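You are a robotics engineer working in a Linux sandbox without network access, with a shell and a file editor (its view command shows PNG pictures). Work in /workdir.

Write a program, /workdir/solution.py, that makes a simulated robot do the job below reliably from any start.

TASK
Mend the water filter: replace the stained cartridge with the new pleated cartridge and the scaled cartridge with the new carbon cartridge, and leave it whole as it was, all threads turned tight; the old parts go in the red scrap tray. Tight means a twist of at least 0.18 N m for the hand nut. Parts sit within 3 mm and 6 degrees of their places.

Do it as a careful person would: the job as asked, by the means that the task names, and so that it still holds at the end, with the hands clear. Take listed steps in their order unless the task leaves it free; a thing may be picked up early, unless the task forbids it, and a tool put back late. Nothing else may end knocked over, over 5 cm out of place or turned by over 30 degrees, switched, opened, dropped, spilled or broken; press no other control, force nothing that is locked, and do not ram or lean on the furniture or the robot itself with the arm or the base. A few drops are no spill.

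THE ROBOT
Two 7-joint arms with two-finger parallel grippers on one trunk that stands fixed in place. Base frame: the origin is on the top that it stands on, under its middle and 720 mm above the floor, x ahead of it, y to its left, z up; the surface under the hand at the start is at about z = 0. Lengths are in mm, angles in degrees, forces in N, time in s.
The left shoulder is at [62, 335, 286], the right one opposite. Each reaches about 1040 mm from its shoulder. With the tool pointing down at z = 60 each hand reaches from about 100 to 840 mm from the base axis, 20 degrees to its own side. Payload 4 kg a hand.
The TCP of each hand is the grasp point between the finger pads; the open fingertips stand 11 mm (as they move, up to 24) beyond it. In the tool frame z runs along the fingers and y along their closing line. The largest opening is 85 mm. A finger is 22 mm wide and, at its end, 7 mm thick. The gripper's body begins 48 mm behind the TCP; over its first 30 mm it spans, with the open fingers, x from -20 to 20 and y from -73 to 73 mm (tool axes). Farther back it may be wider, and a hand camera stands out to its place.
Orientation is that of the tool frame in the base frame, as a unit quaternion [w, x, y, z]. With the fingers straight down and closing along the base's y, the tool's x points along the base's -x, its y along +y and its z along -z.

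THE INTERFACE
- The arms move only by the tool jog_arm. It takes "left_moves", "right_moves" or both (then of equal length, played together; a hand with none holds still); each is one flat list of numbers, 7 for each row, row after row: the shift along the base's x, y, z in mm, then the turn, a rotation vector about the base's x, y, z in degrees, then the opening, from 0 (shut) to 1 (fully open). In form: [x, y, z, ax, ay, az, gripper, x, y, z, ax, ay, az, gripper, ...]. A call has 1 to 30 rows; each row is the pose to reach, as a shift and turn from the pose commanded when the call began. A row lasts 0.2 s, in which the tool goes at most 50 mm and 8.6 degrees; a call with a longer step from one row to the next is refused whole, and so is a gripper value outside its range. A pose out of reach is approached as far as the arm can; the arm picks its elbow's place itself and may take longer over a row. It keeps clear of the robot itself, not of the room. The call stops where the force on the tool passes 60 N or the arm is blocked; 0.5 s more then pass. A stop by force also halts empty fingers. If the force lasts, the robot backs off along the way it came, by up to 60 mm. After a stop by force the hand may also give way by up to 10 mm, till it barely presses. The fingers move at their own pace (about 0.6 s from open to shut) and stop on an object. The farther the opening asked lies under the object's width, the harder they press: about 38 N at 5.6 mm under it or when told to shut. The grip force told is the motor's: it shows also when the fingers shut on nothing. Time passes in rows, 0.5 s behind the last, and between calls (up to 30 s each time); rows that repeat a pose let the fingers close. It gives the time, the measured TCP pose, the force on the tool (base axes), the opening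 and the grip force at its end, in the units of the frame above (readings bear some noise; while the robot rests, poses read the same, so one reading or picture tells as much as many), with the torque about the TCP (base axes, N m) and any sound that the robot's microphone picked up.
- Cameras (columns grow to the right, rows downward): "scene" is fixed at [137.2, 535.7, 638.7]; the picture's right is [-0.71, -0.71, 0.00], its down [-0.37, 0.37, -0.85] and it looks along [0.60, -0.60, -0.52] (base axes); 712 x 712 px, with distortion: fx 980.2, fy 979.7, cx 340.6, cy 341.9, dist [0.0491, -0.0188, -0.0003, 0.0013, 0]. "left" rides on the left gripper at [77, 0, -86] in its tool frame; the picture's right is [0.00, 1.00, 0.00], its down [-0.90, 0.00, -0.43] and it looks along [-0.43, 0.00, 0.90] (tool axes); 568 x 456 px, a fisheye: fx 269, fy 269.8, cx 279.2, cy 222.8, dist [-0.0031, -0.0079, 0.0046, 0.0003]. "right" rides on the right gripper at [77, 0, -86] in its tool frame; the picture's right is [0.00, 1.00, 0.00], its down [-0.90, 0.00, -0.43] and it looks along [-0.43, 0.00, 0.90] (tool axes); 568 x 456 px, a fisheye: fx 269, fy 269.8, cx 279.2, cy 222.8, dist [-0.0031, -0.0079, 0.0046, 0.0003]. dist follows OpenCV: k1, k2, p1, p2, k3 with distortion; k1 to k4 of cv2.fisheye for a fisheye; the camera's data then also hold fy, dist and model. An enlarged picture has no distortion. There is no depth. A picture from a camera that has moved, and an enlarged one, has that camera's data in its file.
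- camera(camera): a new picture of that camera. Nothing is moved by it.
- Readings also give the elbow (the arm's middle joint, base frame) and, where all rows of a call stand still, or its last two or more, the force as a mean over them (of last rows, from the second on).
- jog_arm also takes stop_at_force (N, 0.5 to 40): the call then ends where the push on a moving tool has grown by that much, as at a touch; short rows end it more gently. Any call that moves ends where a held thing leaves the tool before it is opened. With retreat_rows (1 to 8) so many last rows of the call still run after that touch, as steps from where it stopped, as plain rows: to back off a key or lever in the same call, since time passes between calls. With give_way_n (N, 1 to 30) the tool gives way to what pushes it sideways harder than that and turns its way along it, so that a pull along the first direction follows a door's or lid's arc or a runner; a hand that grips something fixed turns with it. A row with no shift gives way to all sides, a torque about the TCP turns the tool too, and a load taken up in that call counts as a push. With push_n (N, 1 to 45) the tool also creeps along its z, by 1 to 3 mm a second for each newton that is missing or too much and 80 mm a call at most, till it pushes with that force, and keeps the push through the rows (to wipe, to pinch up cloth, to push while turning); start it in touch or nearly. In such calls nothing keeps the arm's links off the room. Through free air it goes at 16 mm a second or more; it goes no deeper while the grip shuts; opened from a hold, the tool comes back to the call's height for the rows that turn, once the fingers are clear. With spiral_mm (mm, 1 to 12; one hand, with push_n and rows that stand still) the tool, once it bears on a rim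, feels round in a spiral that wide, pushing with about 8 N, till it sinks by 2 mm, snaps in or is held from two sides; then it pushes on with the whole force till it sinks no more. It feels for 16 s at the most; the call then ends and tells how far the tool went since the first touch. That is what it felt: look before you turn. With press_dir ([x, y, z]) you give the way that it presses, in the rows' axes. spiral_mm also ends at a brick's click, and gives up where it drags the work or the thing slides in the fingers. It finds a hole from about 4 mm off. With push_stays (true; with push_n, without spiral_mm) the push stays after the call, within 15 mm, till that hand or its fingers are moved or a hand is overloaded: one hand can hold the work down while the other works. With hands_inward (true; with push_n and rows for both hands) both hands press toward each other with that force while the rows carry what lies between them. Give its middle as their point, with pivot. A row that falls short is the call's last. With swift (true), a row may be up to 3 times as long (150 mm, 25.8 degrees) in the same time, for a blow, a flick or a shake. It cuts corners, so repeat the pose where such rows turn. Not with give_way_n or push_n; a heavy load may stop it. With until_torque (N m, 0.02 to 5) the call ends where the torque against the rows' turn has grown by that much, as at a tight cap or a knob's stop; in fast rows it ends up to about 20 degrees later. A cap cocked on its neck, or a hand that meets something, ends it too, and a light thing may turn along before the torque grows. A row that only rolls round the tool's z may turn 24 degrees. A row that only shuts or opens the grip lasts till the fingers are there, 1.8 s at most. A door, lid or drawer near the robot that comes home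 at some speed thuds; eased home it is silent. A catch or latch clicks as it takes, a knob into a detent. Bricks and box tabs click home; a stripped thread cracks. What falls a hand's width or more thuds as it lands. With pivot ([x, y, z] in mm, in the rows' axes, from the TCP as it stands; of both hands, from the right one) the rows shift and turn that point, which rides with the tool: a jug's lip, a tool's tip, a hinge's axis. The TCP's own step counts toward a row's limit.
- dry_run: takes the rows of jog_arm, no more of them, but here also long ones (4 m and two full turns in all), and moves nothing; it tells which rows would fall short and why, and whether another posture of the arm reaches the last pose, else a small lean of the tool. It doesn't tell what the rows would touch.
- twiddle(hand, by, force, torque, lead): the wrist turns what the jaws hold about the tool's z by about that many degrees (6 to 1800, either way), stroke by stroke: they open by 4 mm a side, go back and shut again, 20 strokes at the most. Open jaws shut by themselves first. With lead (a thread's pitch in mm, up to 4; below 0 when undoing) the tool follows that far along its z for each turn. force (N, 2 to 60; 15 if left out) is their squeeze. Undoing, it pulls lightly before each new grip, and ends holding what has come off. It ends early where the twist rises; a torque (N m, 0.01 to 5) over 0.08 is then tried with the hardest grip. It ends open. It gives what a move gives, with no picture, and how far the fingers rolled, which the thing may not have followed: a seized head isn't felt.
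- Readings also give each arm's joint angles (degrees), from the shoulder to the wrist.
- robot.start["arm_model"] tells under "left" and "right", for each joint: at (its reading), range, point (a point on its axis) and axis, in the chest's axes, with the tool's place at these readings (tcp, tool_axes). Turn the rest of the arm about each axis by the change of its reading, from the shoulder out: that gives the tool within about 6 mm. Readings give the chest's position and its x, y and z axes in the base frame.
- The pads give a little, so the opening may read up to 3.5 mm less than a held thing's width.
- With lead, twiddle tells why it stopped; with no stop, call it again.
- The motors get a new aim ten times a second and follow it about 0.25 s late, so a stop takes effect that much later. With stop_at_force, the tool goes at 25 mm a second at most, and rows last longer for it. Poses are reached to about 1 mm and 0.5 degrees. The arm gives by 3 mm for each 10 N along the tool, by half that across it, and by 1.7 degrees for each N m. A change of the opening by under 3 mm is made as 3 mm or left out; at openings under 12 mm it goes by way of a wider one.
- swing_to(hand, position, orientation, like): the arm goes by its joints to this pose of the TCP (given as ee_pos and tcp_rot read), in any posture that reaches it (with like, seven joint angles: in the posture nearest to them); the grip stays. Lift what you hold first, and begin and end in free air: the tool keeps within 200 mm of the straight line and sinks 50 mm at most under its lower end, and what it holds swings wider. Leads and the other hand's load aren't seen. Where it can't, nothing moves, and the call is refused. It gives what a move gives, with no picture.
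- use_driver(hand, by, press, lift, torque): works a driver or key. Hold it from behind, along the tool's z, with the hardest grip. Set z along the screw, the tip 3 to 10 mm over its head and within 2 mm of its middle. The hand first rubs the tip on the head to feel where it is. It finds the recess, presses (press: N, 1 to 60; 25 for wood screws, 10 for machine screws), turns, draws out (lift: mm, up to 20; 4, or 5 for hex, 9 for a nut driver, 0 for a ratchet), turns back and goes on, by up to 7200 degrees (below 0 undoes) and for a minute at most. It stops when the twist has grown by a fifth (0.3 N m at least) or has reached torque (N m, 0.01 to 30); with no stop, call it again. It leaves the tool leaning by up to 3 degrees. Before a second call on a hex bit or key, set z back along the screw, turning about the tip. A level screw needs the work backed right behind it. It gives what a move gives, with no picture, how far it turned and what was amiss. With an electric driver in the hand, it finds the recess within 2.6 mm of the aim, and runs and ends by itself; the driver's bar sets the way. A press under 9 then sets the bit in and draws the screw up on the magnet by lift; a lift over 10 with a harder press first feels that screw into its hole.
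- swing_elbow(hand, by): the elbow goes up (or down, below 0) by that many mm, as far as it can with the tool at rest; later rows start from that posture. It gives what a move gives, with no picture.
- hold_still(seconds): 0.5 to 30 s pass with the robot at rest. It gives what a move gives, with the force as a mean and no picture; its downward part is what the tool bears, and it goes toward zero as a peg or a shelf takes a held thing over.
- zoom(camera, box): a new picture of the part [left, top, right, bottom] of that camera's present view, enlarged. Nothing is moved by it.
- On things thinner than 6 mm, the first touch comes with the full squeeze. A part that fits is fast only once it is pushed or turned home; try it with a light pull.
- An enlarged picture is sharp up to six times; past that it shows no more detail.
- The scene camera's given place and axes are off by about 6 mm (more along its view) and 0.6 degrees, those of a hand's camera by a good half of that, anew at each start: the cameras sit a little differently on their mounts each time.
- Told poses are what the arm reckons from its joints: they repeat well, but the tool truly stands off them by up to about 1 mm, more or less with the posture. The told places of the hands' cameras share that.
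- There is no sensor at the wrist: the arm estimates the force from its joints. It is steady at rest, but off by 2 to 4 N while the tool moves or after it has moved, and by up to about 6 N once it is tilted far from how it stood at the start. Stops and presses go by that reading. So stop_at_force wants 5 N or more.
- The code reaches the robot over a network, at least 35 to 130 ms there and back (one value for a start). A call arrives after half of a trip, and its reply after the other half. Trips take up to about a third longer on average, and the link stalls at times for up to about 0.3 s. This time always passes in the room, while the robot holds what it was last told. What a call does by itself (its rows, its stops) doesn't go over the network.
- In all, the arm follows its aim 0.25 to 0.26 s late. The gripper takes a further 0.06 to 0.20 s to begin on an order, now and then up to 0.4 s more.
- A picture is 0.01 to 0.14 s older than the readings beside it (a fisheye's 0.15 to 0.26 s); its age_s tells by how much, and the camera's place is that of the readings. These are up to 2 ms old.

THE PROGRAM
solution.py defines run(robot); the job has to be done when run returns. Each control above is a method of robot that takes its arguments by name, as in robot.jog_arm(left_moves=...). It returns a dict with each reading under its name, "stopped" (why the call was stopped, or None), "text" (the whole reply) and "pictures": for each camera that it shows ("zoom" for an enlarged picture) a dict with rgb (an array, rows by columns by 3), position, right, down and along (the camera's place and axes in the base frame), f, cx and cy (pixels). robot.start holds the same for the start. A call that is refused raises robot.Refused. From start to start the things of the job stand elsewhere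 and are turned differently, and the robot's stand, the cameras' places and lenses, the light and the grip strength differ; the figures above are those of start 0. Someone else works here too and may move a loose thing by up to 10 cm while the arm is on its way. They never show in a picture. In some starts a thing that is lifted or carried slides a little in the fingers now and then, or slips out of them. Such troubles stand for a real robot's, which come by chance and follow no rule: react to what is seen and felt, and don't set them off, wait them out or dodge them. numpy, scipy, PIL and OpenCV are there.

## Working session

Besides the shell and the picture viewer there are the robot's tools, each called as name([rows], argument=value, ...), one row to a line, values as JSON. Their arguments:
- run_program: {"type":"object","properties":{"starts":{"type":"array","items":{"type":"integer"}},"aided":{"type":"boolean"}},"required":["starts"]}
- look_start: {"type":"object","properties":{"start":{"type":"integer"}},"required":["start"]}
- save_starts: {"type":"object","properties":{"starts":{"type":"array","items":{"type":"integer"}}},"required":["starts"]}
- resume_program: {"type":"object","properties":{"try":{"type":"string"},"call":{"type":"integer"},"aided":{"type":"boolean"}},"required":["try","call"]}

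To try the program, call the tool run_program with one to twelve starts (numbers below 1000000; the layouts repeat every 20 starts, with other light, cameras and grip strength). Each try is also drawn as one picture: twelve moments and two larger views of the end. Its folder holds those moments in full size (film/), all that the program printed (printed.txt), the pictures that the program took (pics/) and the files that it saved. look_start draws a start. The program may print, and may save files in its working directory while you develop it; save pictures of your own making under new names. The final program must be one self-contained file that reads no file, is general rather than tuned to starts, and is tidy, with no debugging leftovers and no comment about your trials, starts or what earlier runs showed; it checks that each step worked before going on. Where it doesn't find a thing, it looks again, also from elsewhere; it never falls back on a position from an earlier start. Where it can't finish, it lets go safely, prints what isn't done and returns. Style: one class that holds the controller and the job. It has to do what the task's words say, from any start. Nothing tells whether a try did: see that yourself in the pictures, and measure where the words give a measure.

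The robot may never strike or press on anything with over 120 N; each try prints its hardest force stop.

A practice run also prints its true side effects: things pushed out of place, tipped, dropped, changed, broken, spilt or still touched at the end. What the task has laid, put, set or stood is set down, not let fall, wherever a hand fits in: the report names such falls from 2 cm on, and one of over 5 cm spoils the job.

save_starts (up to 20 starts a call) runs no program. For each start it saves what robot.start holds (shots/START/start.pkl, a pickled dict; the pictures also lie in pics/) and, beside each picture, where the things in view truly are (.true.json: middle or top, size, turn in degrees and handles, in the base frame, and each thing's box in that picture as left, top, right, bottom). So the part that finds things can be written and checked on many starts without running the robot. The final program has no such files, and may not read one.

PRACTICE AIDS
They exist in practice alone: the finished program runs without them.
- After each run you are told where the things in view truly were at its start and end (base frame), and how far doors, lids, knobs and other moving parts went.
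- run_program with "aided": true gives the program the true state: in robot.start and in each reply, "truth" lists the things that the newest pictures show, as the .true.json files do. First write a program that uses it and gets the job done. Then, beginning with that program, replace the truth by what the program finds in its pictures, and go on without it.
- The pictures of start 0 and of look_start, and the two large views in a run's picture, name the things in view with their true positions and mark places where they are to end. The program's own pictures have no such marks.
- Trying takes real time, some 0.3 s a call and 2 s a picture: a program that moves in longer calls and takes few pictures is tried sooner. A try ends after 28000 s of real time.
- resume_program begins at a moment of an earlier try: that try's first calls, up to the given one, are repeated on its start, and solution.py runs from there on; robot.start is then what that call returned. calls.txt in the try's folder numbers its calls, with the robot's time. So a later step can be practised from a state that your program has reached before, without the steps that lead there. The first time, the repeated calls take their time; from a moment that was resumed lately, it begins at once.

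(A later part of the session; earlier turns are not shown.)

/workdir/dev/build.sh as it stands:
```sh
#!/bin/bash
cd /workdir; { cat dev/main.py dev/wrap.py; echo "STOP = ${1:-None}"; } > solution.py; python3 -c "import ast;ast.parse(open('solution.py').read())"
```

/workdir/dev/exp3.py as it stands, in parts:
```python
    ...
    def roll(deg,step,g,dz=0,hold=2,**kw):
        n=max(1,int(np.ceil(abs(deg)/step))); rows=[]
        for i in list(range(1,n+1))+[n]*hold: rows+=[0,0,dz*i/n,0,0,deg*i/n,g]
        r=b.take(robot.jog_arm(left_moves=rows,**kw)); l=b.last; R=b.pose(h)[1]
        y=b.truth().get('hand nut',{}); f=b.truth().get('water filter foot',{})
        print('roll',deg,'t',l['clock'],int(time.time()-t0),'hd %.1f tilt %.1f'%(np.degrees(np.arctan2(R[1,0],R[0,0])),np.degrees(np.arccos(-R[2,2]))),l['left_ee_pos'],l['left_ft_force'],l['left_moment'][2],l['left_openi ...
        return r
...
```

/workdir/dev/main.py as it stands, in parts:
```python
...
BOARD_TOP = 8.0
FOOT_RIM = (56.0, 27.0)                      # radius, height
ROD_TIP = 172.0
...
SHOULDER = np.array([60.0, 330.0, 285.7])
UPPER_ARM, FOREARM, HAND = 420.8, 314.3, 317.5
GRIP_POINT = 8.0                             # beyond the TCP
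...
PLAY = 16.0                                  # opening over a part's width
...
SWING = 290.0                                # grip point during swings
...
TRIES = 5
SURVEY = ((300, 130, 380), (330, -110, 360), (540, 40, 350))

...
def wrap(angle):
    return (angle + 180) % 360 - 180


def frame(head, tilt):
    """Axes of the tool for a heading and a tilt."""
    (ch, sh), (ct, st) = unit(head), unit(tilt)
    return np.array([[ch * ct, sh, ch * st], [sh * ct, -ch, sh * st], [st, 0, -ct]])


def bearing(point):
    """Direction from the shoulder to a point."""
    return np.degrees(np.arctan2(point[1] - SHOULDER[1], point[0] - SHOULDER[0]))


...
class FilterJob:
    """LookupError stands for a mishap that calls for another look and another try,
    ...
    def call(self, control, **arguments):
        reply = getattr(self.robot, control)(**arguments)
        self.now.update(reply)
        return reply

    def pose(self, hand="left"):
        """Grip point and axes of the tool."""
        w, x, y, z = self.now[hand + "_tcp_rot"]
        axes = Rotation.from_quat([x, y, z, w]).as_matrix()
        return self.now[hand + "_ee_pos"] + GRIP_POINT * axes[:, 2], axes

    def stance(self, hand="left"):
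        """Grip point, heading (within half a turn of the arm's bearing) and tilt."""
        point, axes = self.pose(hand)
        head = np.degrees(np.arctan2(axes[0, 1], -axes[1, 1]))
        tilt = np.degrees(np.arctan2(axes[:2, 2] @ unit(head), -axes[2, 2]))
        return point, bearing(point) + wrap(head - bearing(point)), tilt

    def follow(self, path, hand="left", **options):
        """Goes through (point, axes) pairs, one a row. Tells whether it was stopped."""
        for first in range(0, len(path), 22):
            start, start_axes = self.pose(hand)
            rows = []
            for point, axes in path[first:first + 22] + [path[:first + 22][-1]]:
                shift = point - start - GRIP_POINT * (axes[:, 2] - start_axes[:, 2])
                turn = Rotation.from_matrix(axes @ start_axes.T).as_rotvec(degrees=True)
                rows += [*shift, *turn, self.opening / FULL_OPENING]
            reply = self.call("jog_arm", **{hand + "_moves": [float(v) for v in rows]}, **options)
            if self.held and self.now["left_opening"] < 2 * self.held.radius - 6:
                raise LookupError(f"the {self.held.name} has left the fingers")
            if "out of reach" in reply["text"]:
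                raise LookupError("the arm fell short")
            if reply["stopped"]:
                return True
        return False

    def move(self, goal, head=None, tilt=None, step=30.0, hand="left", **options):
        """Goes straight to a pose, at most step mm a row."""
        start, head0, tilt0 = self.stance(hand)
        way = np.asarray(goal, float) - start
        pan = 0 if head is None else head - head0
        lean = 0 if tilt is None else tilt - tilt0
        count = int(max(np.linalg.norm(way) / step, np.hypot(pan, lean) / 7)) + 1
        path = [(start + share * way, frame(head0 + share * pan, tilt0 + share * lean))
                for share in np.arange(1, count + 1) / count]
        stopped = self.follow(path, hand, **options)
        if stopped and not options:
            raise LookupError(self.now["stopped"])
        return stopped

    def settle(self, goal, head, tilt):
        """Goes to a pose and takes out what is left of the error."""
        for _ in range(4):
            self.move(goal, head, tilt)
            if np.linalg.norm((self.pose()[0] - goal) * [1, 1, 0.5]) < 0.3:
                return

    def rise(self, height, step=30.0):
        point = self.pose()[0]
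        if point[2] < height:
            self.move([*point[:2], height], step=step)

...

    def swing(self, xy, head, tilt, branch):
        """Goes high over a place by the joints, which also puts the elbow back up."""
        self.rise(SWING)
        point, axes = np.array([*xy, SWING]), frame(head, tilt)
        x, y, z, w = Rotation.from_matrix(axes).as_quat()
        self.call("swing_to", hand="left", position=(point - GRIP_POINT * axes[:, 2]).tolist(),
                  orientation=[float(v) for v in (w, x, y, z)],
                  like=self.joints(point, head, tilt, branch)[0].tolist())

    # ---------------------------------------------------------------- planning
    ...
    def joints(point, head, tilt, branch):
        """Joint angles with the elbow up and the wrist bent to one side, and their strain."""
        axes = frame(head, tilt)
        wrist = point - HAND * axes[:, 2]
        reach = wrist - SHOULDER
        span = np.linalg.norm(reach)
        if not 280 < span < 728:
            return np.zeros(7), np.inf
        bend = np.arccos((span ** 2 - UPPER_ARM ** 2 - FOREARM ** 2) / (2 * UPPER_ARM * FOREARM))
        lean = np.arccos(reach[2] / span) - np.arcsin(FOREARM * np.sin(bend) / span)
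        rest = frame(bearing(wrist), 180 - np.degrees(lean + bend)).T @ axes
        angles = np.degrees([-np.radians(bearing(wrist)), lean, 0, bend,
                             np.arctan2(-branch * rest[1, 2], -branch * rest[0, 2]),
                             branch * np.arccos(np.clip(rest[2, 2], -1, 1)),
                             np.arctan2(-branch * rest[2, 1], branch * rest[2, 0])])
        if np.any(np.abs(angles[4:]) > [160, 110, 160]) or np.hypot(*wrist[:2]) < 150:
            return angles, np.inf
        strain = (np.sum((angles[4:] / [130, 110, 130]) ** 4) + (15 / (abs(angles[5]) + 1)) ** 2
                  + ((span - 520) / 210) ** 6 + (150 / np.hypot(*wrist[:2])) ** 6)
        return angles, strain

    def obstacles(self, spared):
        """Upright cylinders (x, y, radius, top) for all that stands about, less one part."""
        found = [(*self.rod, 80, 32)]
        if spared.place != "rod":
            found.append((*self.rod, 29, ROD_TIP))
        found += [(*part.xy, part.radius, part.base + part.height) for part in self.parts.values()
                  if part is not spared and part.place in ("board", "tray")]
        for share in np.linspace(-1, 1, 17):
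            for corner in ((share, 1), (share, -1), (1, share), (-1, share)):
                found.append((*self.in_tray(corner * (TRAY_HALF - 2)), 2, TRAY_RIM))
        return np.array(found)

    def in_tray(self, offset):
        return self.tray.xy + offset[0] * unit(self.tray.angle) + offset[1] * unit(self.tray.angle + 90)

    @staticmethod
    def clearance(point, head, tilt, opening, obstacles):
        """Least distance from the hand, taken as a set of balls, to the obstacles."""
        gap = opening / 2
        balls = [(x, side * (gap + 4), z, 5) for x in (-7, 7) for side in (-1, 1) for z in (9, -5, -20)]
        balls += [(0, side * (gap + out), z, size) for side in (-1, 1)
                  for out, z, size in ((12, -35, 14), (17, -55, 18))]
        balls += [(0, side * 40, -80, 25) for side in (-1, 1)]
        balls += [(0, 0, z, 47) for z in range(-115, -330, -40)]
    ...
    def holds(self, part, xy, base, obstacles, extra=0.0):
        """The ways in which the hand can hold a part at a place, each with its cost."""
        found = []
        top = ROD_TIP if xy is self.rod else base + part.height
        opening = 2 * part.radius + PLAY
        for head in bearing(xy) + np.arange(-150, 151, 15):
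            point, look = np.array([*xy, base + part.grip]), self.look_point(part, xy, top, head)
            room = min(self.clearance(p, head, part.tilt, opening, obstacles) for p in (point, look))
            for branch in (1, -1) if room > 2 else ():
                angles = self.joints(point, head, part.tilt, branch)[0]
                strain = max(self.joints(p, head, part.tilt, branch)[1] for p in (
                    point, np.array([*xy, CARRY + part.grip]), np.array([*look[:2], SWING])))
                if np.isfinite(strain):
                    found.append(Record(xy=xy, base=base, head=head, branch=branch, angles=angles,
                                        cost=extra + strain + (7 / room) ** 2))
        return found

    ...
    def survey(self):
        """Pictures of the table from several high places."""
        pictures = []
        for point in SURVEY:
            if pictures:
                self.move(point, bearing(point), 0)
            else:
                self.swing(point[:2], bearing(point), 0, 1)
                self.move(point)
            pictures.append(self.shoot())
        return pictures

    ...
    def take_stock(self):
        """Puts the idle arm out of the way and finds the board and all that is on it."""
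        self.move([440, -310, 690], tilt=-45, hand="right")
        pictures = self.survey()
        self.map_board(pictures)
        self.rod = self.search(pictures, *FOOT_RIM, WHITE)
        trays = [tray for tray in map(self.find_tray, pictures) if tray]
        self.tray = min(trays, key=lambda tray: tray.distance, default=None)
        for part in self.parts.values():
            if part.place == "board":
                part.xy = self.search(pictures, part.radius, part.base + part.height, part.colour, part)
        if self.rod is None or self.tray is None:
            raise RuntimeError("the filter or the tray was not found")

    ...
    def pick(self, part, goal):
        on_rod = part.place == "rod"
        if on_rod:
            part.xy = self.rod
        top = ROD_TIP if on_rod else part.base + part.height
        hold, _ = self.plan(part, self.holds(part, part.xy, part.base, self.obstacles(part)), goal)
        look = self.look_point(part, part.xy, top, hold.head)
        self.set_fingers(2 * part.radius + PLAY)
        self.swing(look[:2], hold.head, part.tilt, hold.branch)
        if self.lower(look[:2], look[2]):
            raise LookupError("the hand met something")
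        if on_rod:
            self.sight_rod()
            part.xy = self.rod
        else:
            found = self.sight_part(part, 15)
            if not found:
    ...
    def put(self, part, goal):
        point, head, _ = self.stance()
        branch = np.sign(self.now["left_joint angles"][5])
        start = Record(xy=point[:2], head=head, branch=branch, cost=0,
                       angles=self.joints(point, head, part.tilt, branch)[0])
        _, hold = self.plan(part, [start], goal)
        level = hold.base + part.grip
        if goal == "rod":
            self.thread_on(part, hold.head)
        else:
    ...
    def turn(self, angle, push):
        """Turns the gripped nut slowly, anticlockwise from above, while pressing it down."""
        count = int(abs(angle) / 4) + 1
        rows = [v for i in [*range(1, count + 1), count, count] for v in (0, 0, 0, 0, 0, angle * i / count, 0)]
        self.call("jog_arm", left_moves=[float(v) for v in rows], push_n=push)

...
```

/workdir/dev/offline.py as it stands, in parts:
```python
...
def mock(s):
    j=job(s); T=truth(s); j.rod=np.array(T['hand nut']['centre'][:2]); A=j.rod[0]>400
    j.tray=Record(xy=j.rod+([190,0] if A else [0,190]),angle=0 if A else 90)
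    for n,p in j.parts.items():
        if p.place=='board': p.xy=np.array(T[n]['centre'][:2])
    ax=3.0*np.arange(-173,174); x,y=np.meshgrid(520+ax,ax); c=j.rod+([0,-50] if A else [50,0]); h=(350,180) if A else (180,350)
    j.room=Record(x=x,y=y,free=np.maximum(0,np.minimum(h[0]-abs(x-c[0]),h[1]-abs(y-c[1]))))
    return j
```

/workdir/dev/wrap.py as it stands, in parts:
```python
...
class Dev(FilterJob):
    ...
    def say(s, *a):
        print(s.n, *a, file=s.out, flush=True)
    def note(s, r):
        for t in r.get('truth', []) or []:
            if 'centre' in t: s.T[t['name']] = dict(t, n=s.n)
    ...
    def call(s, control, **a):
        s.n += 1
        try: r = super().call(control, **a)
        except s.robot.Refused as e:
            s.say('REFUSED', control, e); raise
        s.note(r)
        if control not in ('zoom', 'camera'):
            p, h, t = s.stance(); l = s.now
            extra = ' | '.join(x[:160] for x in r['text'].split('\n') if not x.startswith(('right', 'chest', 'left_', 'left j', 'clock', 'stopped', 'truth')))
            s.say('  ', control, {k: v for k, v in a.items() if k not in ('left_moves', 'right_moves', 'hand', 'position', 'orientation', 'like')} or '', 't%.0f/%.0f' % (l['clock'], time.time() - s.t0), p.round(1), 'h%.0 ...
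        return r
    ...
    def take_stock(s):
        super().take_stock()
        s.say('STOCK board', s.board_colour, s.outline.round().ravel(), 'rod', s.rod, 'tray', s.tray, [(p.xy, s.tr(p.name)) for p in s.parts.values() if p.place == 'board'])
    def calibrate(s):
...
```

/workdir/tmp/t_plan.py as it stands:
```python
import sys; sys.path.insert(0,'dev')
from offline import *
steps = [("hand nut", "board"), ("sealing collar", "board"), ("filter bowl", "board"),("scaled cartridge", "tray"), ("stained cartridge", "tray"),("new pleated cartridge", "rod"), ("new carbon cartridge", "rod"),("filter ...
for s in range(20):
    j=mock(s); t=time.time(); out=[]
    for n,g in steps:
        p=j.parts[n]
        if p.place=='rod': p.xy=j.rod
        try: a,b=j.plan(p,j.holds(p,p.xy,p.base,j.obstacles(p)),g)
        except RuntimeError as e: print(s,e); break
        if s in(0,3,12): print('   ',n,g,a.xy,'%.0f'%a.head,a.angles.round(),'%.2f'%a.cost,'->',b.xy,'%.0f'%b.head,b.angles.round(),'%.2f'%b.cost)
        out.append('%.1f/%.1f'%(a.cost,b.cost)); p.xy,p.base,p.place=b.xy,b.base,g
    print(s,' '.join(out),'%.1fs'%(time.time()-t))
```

View /workdir/tmp/m3.png

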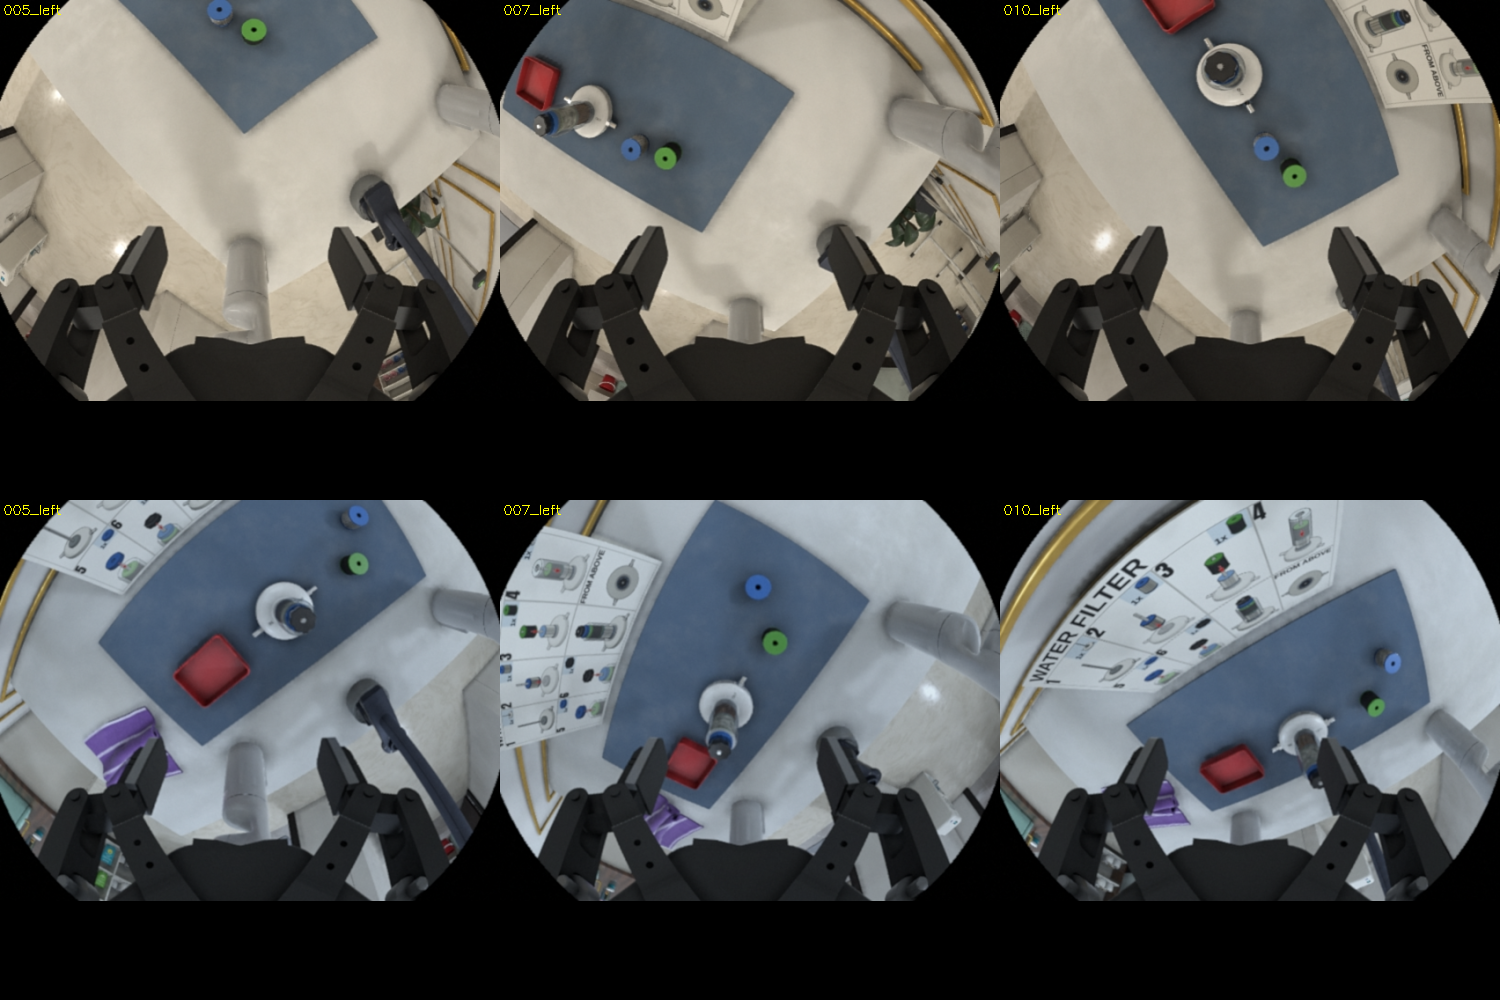

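```bash
cd /workdir; python3 - <<'E'
s=open('dev/main.py').read()
def rep(a,b):
    global s
    assert s.count(a)==1,(a,s.count(a)); s=s.replace(a,b)
rep("FOOT_RIM = (56.0, 27.0)","FOOT_RIM = (55.2, 27.0)")
rep("SURVEY = ((300, 130, 380), (330, -110, 360), (540, 40, 350))","SURVEY = ((210, 270, 380), (300, -20, 380), (560, 70, 380))\nSURVEY_TILT = 18")
rep("UPPER_ARM, FOREARM","COLUMNS = np.array([[0.0, 0.0], [60.0, -330.0]])      # the trunk and the other arm\nUPPER_ARM, FOREARM")
rep("""        if np.any(np.abs(angles[4:]) > [160, 110, 160]) or np.hypot(*wrist[:2]) < 150:""",
"""        apart = np.linalg.norm(COLUMNS - wrist[:2], axis=1).min()
        if np.any(np.abs(angles[4:]) > [160, 110, 160]) or apart < 150:""")
rep("(150 / np.hypot(*wrist[:2])) ** 6)","(160 / apart) ** 6)")
rep("""                self.move(point, bearing(point), 0)
            else:
                self.swing(point[:2], bearing(point), 0, 1)
                self.move(point)
""","""                self.move(point, bearing(point), SURVEY_TILT)
            else:
                self.swing(point, bearing(point), SURVEY_TILT, 1)
""")
rep('''    def swing(self, xy, head, tilt, branch):
        """Goes high over a place by the joints, which also puts the elbow back up."""
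        self.rise(SWING)
        point, axes = np.array([*xy, SWING]), frame(head, tilt)
        x, y, z, w = Rotation.from_matrix(axes).as_quat()
        self.call("swing_to", hand="left", position=(point - GRIP_POINT * axes[:, 2]).tolist(),
                  orientation=[float(v) for v in (w, x, y, z)],
                  like=self.joints(point, head, tilt, branch)[0].tolist())
''','''    def swing_joints(self, hand, point, axes, angles):
        x, y, z, w = Rotation.from_matrix(axes).as_quat().tolist()
        self.call("swing_to", hand=hand, position=(point - GRIP_POINT * axes[:, 2]).tolist(),
                  orientation=[w, x, y, z], like=[float(angle) for angle in angles])

    def swing(self, point, head, tilt, branch):
        """Goes to a high pose by the joints, which also puts the elbow back up."""
        self.rise(SWING)
        self.swing_joints("left", point, frame(head, tilt), self.joints(point, head, tilt, branch)[0])
''')
rep("self.swing(look[:2], hold.head","self.swing([*look[:2], SWING], hold.head")
rep("""        self.move([440, -310, 690], tilt=-45, hand="right")
""","""        self.swing_joints("right", [557, -197, 892], frame(15, 80), [15, 0, 0, 40, 0, 60, 0])
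""")
rep('''    def pose(self, hand="left"):''','''    def pose(self):''')
rep('self.now[hand + "_tcp_rot"]','self.now["left_tcp_rot"]'); rep('self.now[hand + "_ee_pos"]','self.now["left_ee_pos"]')
rep('def stance(self, hand="left")','def stance(self)'); s=s.replace('self.pose(hand)','self.pose()').replace('self.stance(hand)','self.stance()')
rep('def follow(self, path, hand="left", **options)','def follow(self, path, **options)')
rep('**{hand + "_moves": [float(v) for v in rows]}','left_moves=[float(v) for v in rows]')
rep('step=30.0, hand="left", **options','step=30.0, **options'); rep('self.follow(path, hand, **options)','self.follow(path, **options)')
rep("""        return np.array(found)

    def in_tray""","""        return np.array(found)

    def surroundings(self):
        \"\"\"Cylinders that rise in steps round the board, where the leaflet or a wall may be.\"\"\"
        found = []
        for a, b in zip(self.outline, np.roll(self.outline, 1, axis=0)):
            out = (a + b) / 2 - self.outline.mean(axis=0)
            found += [(*(point + away * out / np.linalg.norm(out)), 30, top)
                      for point in np.linspace(a, b, int(np.linalg.norm(b - a) / 30))
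                      for away, top in ((50, 110), (110, 215), (190, 500))]
        return np.array(found)

    def in_tray""")
rep("""        opening = 2 * part.radius + PLAY
        for head in""","""        opening = 2 * part.radius + PLAY
        obstacles = np.vstack([obstacles, self.surroundings()])
        for head in""")
open('dev/main.py','w').write(s)
s=open('dev/offline.py').read()
s=s.replace("    return j\n","    j.outline=c+np.array([[1,1],[1,-1],[-1,-1],[-1,1]])*h\n    return j\n")
open('dev/offline.py','w').write(s)
s=open('dev/wrap.py').read()
s=s.replace("        super().take_stock()\n","        super().take_stock(); s.say('RIGHT', s.now['right_ee_pos'], s.now['right_elbow'], s.now['right_joint angles'])\n")
s=s.replace("        s.note(r)\n","        s.note(r)\n        if 'leant' in r['text'] or 'press of' in r['text']: print('LEANT', s.n, control)\n")
open('dev/wrap.py','w').write(s)
E
sed -i 's/if s in(0,3,12)/if s in(3,5)/' tmp/t_plan.py; python3 tmp/t_plan.py; dev/build.sh; python3 -c "
import sys; sys.path.insert(0,'dev'); from main import *
for p in SURVEY: print(FilterJob.joints(np.array(p,float),bearing(p),SURVEY_TILT,1))"
```

```text
0 0.9/1.3 0.9/1.6 0.6/1.4 0.6/1.5 1.0/2.6 1.6/0.8 1.6/0.6 0.7/0.6 0.4/0.9 0.4/0.9 1.2s
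1 0.9/1.2 0.9/1.5 0.6/1.4 0.6/1.5 1.0/2.6 1.3/0.8 1.5/0.6 0.7/0.6 0.4/0.9 0.3/0.9 1.2s
2 0.9/1.0 0.9/1.3 0.6/1.4 0.6/1.5 1.0/2.6 1.9/1.0 1.8/0.6 0.6/0.6 0.4/0.9 0.3/0.9 1.2s
    hand nut board [285.  40.] -82 [ 52.  18.   0. 113.  -0.  50.  30.] 0.26 -> [436. 111.] -60 [ 30.  40.   0. 108.  -0.  32.  30.] 1.02
    sealing collar board [285.  40.] -82 [ 52.  19.   0. 114.  -0.  48.  30.] 0.26 -> [421. -54.] -92 [47. 47.  0. 89. -0. 44. 45.] 1.07
    filter bowl board [285.  40.] -112 [ 18.  29.   0. 130. 116. -46. -30.] 1.50 -> [451.  21.] -83 [ 16.  37.   0. 119.  99. -37. -40.] 2.41
    scaled cartridge tray [285.  40.] -112 [ 18.  29.   0. 130. 117. -46. -31.] 1.50 -> [285. 202.] -105 [-14.  41.   0. 137. 121. -41.  -3.] 3.74
    stained cartridge tray [285.  40.] -112 [ 18.  37.   0. 131. 108. -42. -18.] 1.57 -> [285. 258.] -123 [-17.  42.   0. 125. 147. -50. -10.] 3.89
    new pleated cartridge rod [ 356. -196.] -121 [ 41.  54.   0.  89. -59.  47. 125.] 1.10 -> [285.  40.] -142 [ 23.  42.   0. 112. -42.  57. 153.] 2.14
    new carbon cartridge rod [ 280. -130.] -124 [ 41.  47.   0. 107. 112. -44. -38.] 1.60 -> [285.  40.] -112 [ 18.  29.   0. 130. 117. -46. -31.] 1.50
    filter bowl rod [451.  21.] -83 [ 16.  37.   0. 119.  99. -37. -40.] 1.45 -> [285.  40.] -112 [ 18.  29.   0. 130. 116. -46. -30.] 1.50
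    sealing collar rod [421. -54.] -92 [47. 47.  0. 89. -0. 44. 45.] 0.38 -> [285.  40.] -82 [ 52.  19.   0. 114.  -0.  48.  30.] 0.26
    hand nut rod [436. 111.] -60 [ 30.  40.   0. 108.  -0.  32.  30.] 0.28 -> [285.  40.] -82 [ 52.  18.   0. 113.  -0.  50.  30.] 0.26
3 0.3/1.0 0.3/1.1 1.5/2.4 1.5/3.7 1.6/3.9 1.1/2.1 1.6/1.5 1.5/1.5 0.4/0.3 0.3/0.3 1.3s
4 0.9/1.2 0.9/1.7 0.6/1.4 0.6/1.5 1.0/2.6 1.7/1.0 1.7/0.6 0.6/0.6 0.4/0.9 0.4/0.9 1.2s
    hand nut board [285.  40.] -82 [ 52.  18.   0. 113.  -0.  50.  30.] 0.26 -> [436. 111.] -60 [ 30.  40.   0. 108.  -0.  32.  30.] 1.02
    sealing collar board [285.  40.] -82 [ 52.  19.   0. 114.  -0.  48.  30.] 0.26 -> [421. -54.] -92 [47. 47.  0. 89. -0. 44. 45.] 1.07
    filter bowl board [285.  40.] -142 [ 23.  36.   0. 111. -40.  62. 147.] 1.84 -> [ 391. -189.] -117 [ 38.  49.   0.  85. -54.  51. 117.] 1.72
    scaled cartridge tray [285.  40.] -112 [ 18.  29.   0. 130. 117. -46. -31.] 1.50 -> [285. 202.] -105 [-14.  41.   0. 137. 121. -41.  -3.] 3.74
    stained cartridge tray [285.  40.] -112 [ 18.  37.   0. 131. 108. -42. -18.] 1.57 -> [285. 258.] -123 [-17.  42.   0. 125. 147. -50. -10.] 3.89
    new pleated cartridge rod [293. -90.] -136 [ 36.  49.   0. 102. 126. -52. -37.] 1.94 -> [285.  40.] -112 [ 18.  37.   0. 131. 108. -42. -18.] 1.57
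    new carbon cartridge rod [ 276. -264.] -115 [ 54.  52.   0.  94. -72.  36. 123.] 1.49 -> [285.  40.] -142 [ 23.  36.   0. 111. -40.  62. 147.] 1.82
    filter bowl rod [ 391. -189.] -117 [ 38.  49.   0.  85. -54.  51. 117.] 0.82 -> [285.  40.] -142 [ 23.  36.   0. 111. -40.  62. 147.] 1.84
    sealing collar rod [421. -54.] -92 [47. 47.  0. 89. -0. 44. 45.] 0.38 -> [285.  40.] -82 [ 52.  19.   0. 114.  -0.  48.  30.] 0.26
    hand nut rod [436. 111.] -60 [ 30.  40.   0. 108.  -0.  32.  30.] 0.28 -> [285.  40.] -82 [ 52.  18.   0. 113.  -0.  50.  30.] 0.26
5 0.3/1.0 0.3/1.1 1.8/1.7 1.5/3.7 1.6/3.9 1.9/1.6 1.5/1.8 0.8/1.8 0.4/0.3 0.3/0.3 1.3s
6 0.9/1.4 0.9/1.7 0.6/1.4 0.6/1.5 1.0/2.6 1.4/0.8 1.6/0.6 0.6/0.6 0.4/0.9 0.4/0.9 1.3s
7 0.9/1.4 0.9/1.5 0.6/1.4 0.6/1.5 1.0/2.6 1.4/0.8 1.6/0.6 0.7/0.6 0.4/0.9 0.4/0.9 1.2s
8 0.9/1.3 0.9/1.5 0.6/1.4 0.6/1.5 1.0/2.6 1.3/0.8 1.5/0.6 0.7/0.6 0.4/0.9 0.3/0.9 1.2s
9 0.3/1.0 0.3/1.1 1.8/1.8 1.5/3.7 1.6/3.9 1.6/1.6 2.4/1.5 0.8/1.8 0.4/0.3 0.3/0.3 1.3s
10 0.3/1.0 0.3/1.1 1.5/2.3 1.5/3.7 1.6/3.9 1.6/2.2 1.2/1.8 1.6/1.5 0.4/0.3 0.3/0.3 1.3s
11 0.9/1.3 0.9/1.5 0.6/1.4 0.6/1.5 1.0/2.6 1.4/0.8 1.5/0.6 0.7/0.6 0.4/0.9 0.3/0.9 1.2s
12 0.3/1.1 0.3/1.3 0.9/1.4 0.9/1.4 1.1/2.1 1.8/1.3 1.7/0.9 0.6/0.9 0.4/0.3 0.4/0.3 1.2s
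13 0.9/1.6 0.9/1.7 0.6/1.4 0.6/1.5 1.0/2.6 1.7/0.8 1.7/0.6 0.7/0.6 0.3/0.9 0.4/0.9 1.1s
14 0.9/1.4 0.9/1.7 0.6/1.4 0.6/1.5 1.0/2.6 1.5/0.8 1.3/0.6 0.7/0.6 0.4/0.9 0.3/0.9 1.1s
15 0.3/1.0 0.3/1.1 1.8/1.9 1.5/3.7 1.6/3.9 1.0/2.1 1.8/1.5 1.0/1.8 0.4/0.3 0.3/0.3 1.2s
16 0.3/1.0 0.3/1.1 1.8/1.7 1.5/3.7 1.6/3.9 1.8/1.6 2.0/1.5 0.9/1.8 0.4/0.3 0.3/0.3 1.2s
17 0.3/1.0 0.3/1.1 1.8/1.7 1.5/3.7 1.6/3.9 2.1/1.6 1.8/1.5 0.9/1.8 0.4/0.3 0.3/0.3 1.2s
18 0.3/1.0 0.3/1.1 1.8/1.8 1.5/3.7 1.6/3.9 1.7/1.6 1.8/2.2 0.8/1.8 0.4/0.3 0.3/0.3 1.2s
19 0.3/1.0 0.3/1.1 1.5/2.4 1.5/3.7 1.6/3.9 1.7/1.6 1.1/1.8 1.5/1.5 0.4/0.3 0.3/0.3 1.3s
(array([ 2.18014095e+01, -3.57798089e+01,  0.00000000e+00,  1.15724189e+02,
       -5.14427087e-15,  8.20556196e+01,  1.64744166e-14]), np.float64(0.3881649483676974))
(array([ 5.55610107e+01,  1.75849953e+00,  0.00000000e+00,  9.26832959e+01,
       -8.87559479e-16,  6.75582046e+01,  2.27817692e-15]), np.float64(0.25567891991583513))
(array([ 2.74744316e+01,  2.10533948e+01,  0.00000000e+00,  6.82993469e+01,
       -1.86320524e-15,  7.26472583e+01,  7.21131897e-15]), np.float64(0.23972999732053862))
```

```bash
cd /workdir; python3 - <<'E'
s=open('dev/main.py').read()
def rep(a,b):
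    global s
    assert s.count(a)==1,(a,s.count(a)); s=s.replace(a,b)
rep("SURVEY = ((210, 270, 380), (300, -20, 380), (560, 70, 380))\nSURVEY_TILT = 18","SURVEY = (((295, 200, 370), 3), ((320, -30, 380), 15), ((560, 70, 380), 18))   # point, tilt")
rep("for point in SURVEY:","for point, tilt in SURVEY:")
s=s.replace("SURVEY_TILT","tilt")
open('dev/main.py','w').write(s)
E
dev/build.sh
```

```text
(no output)
```

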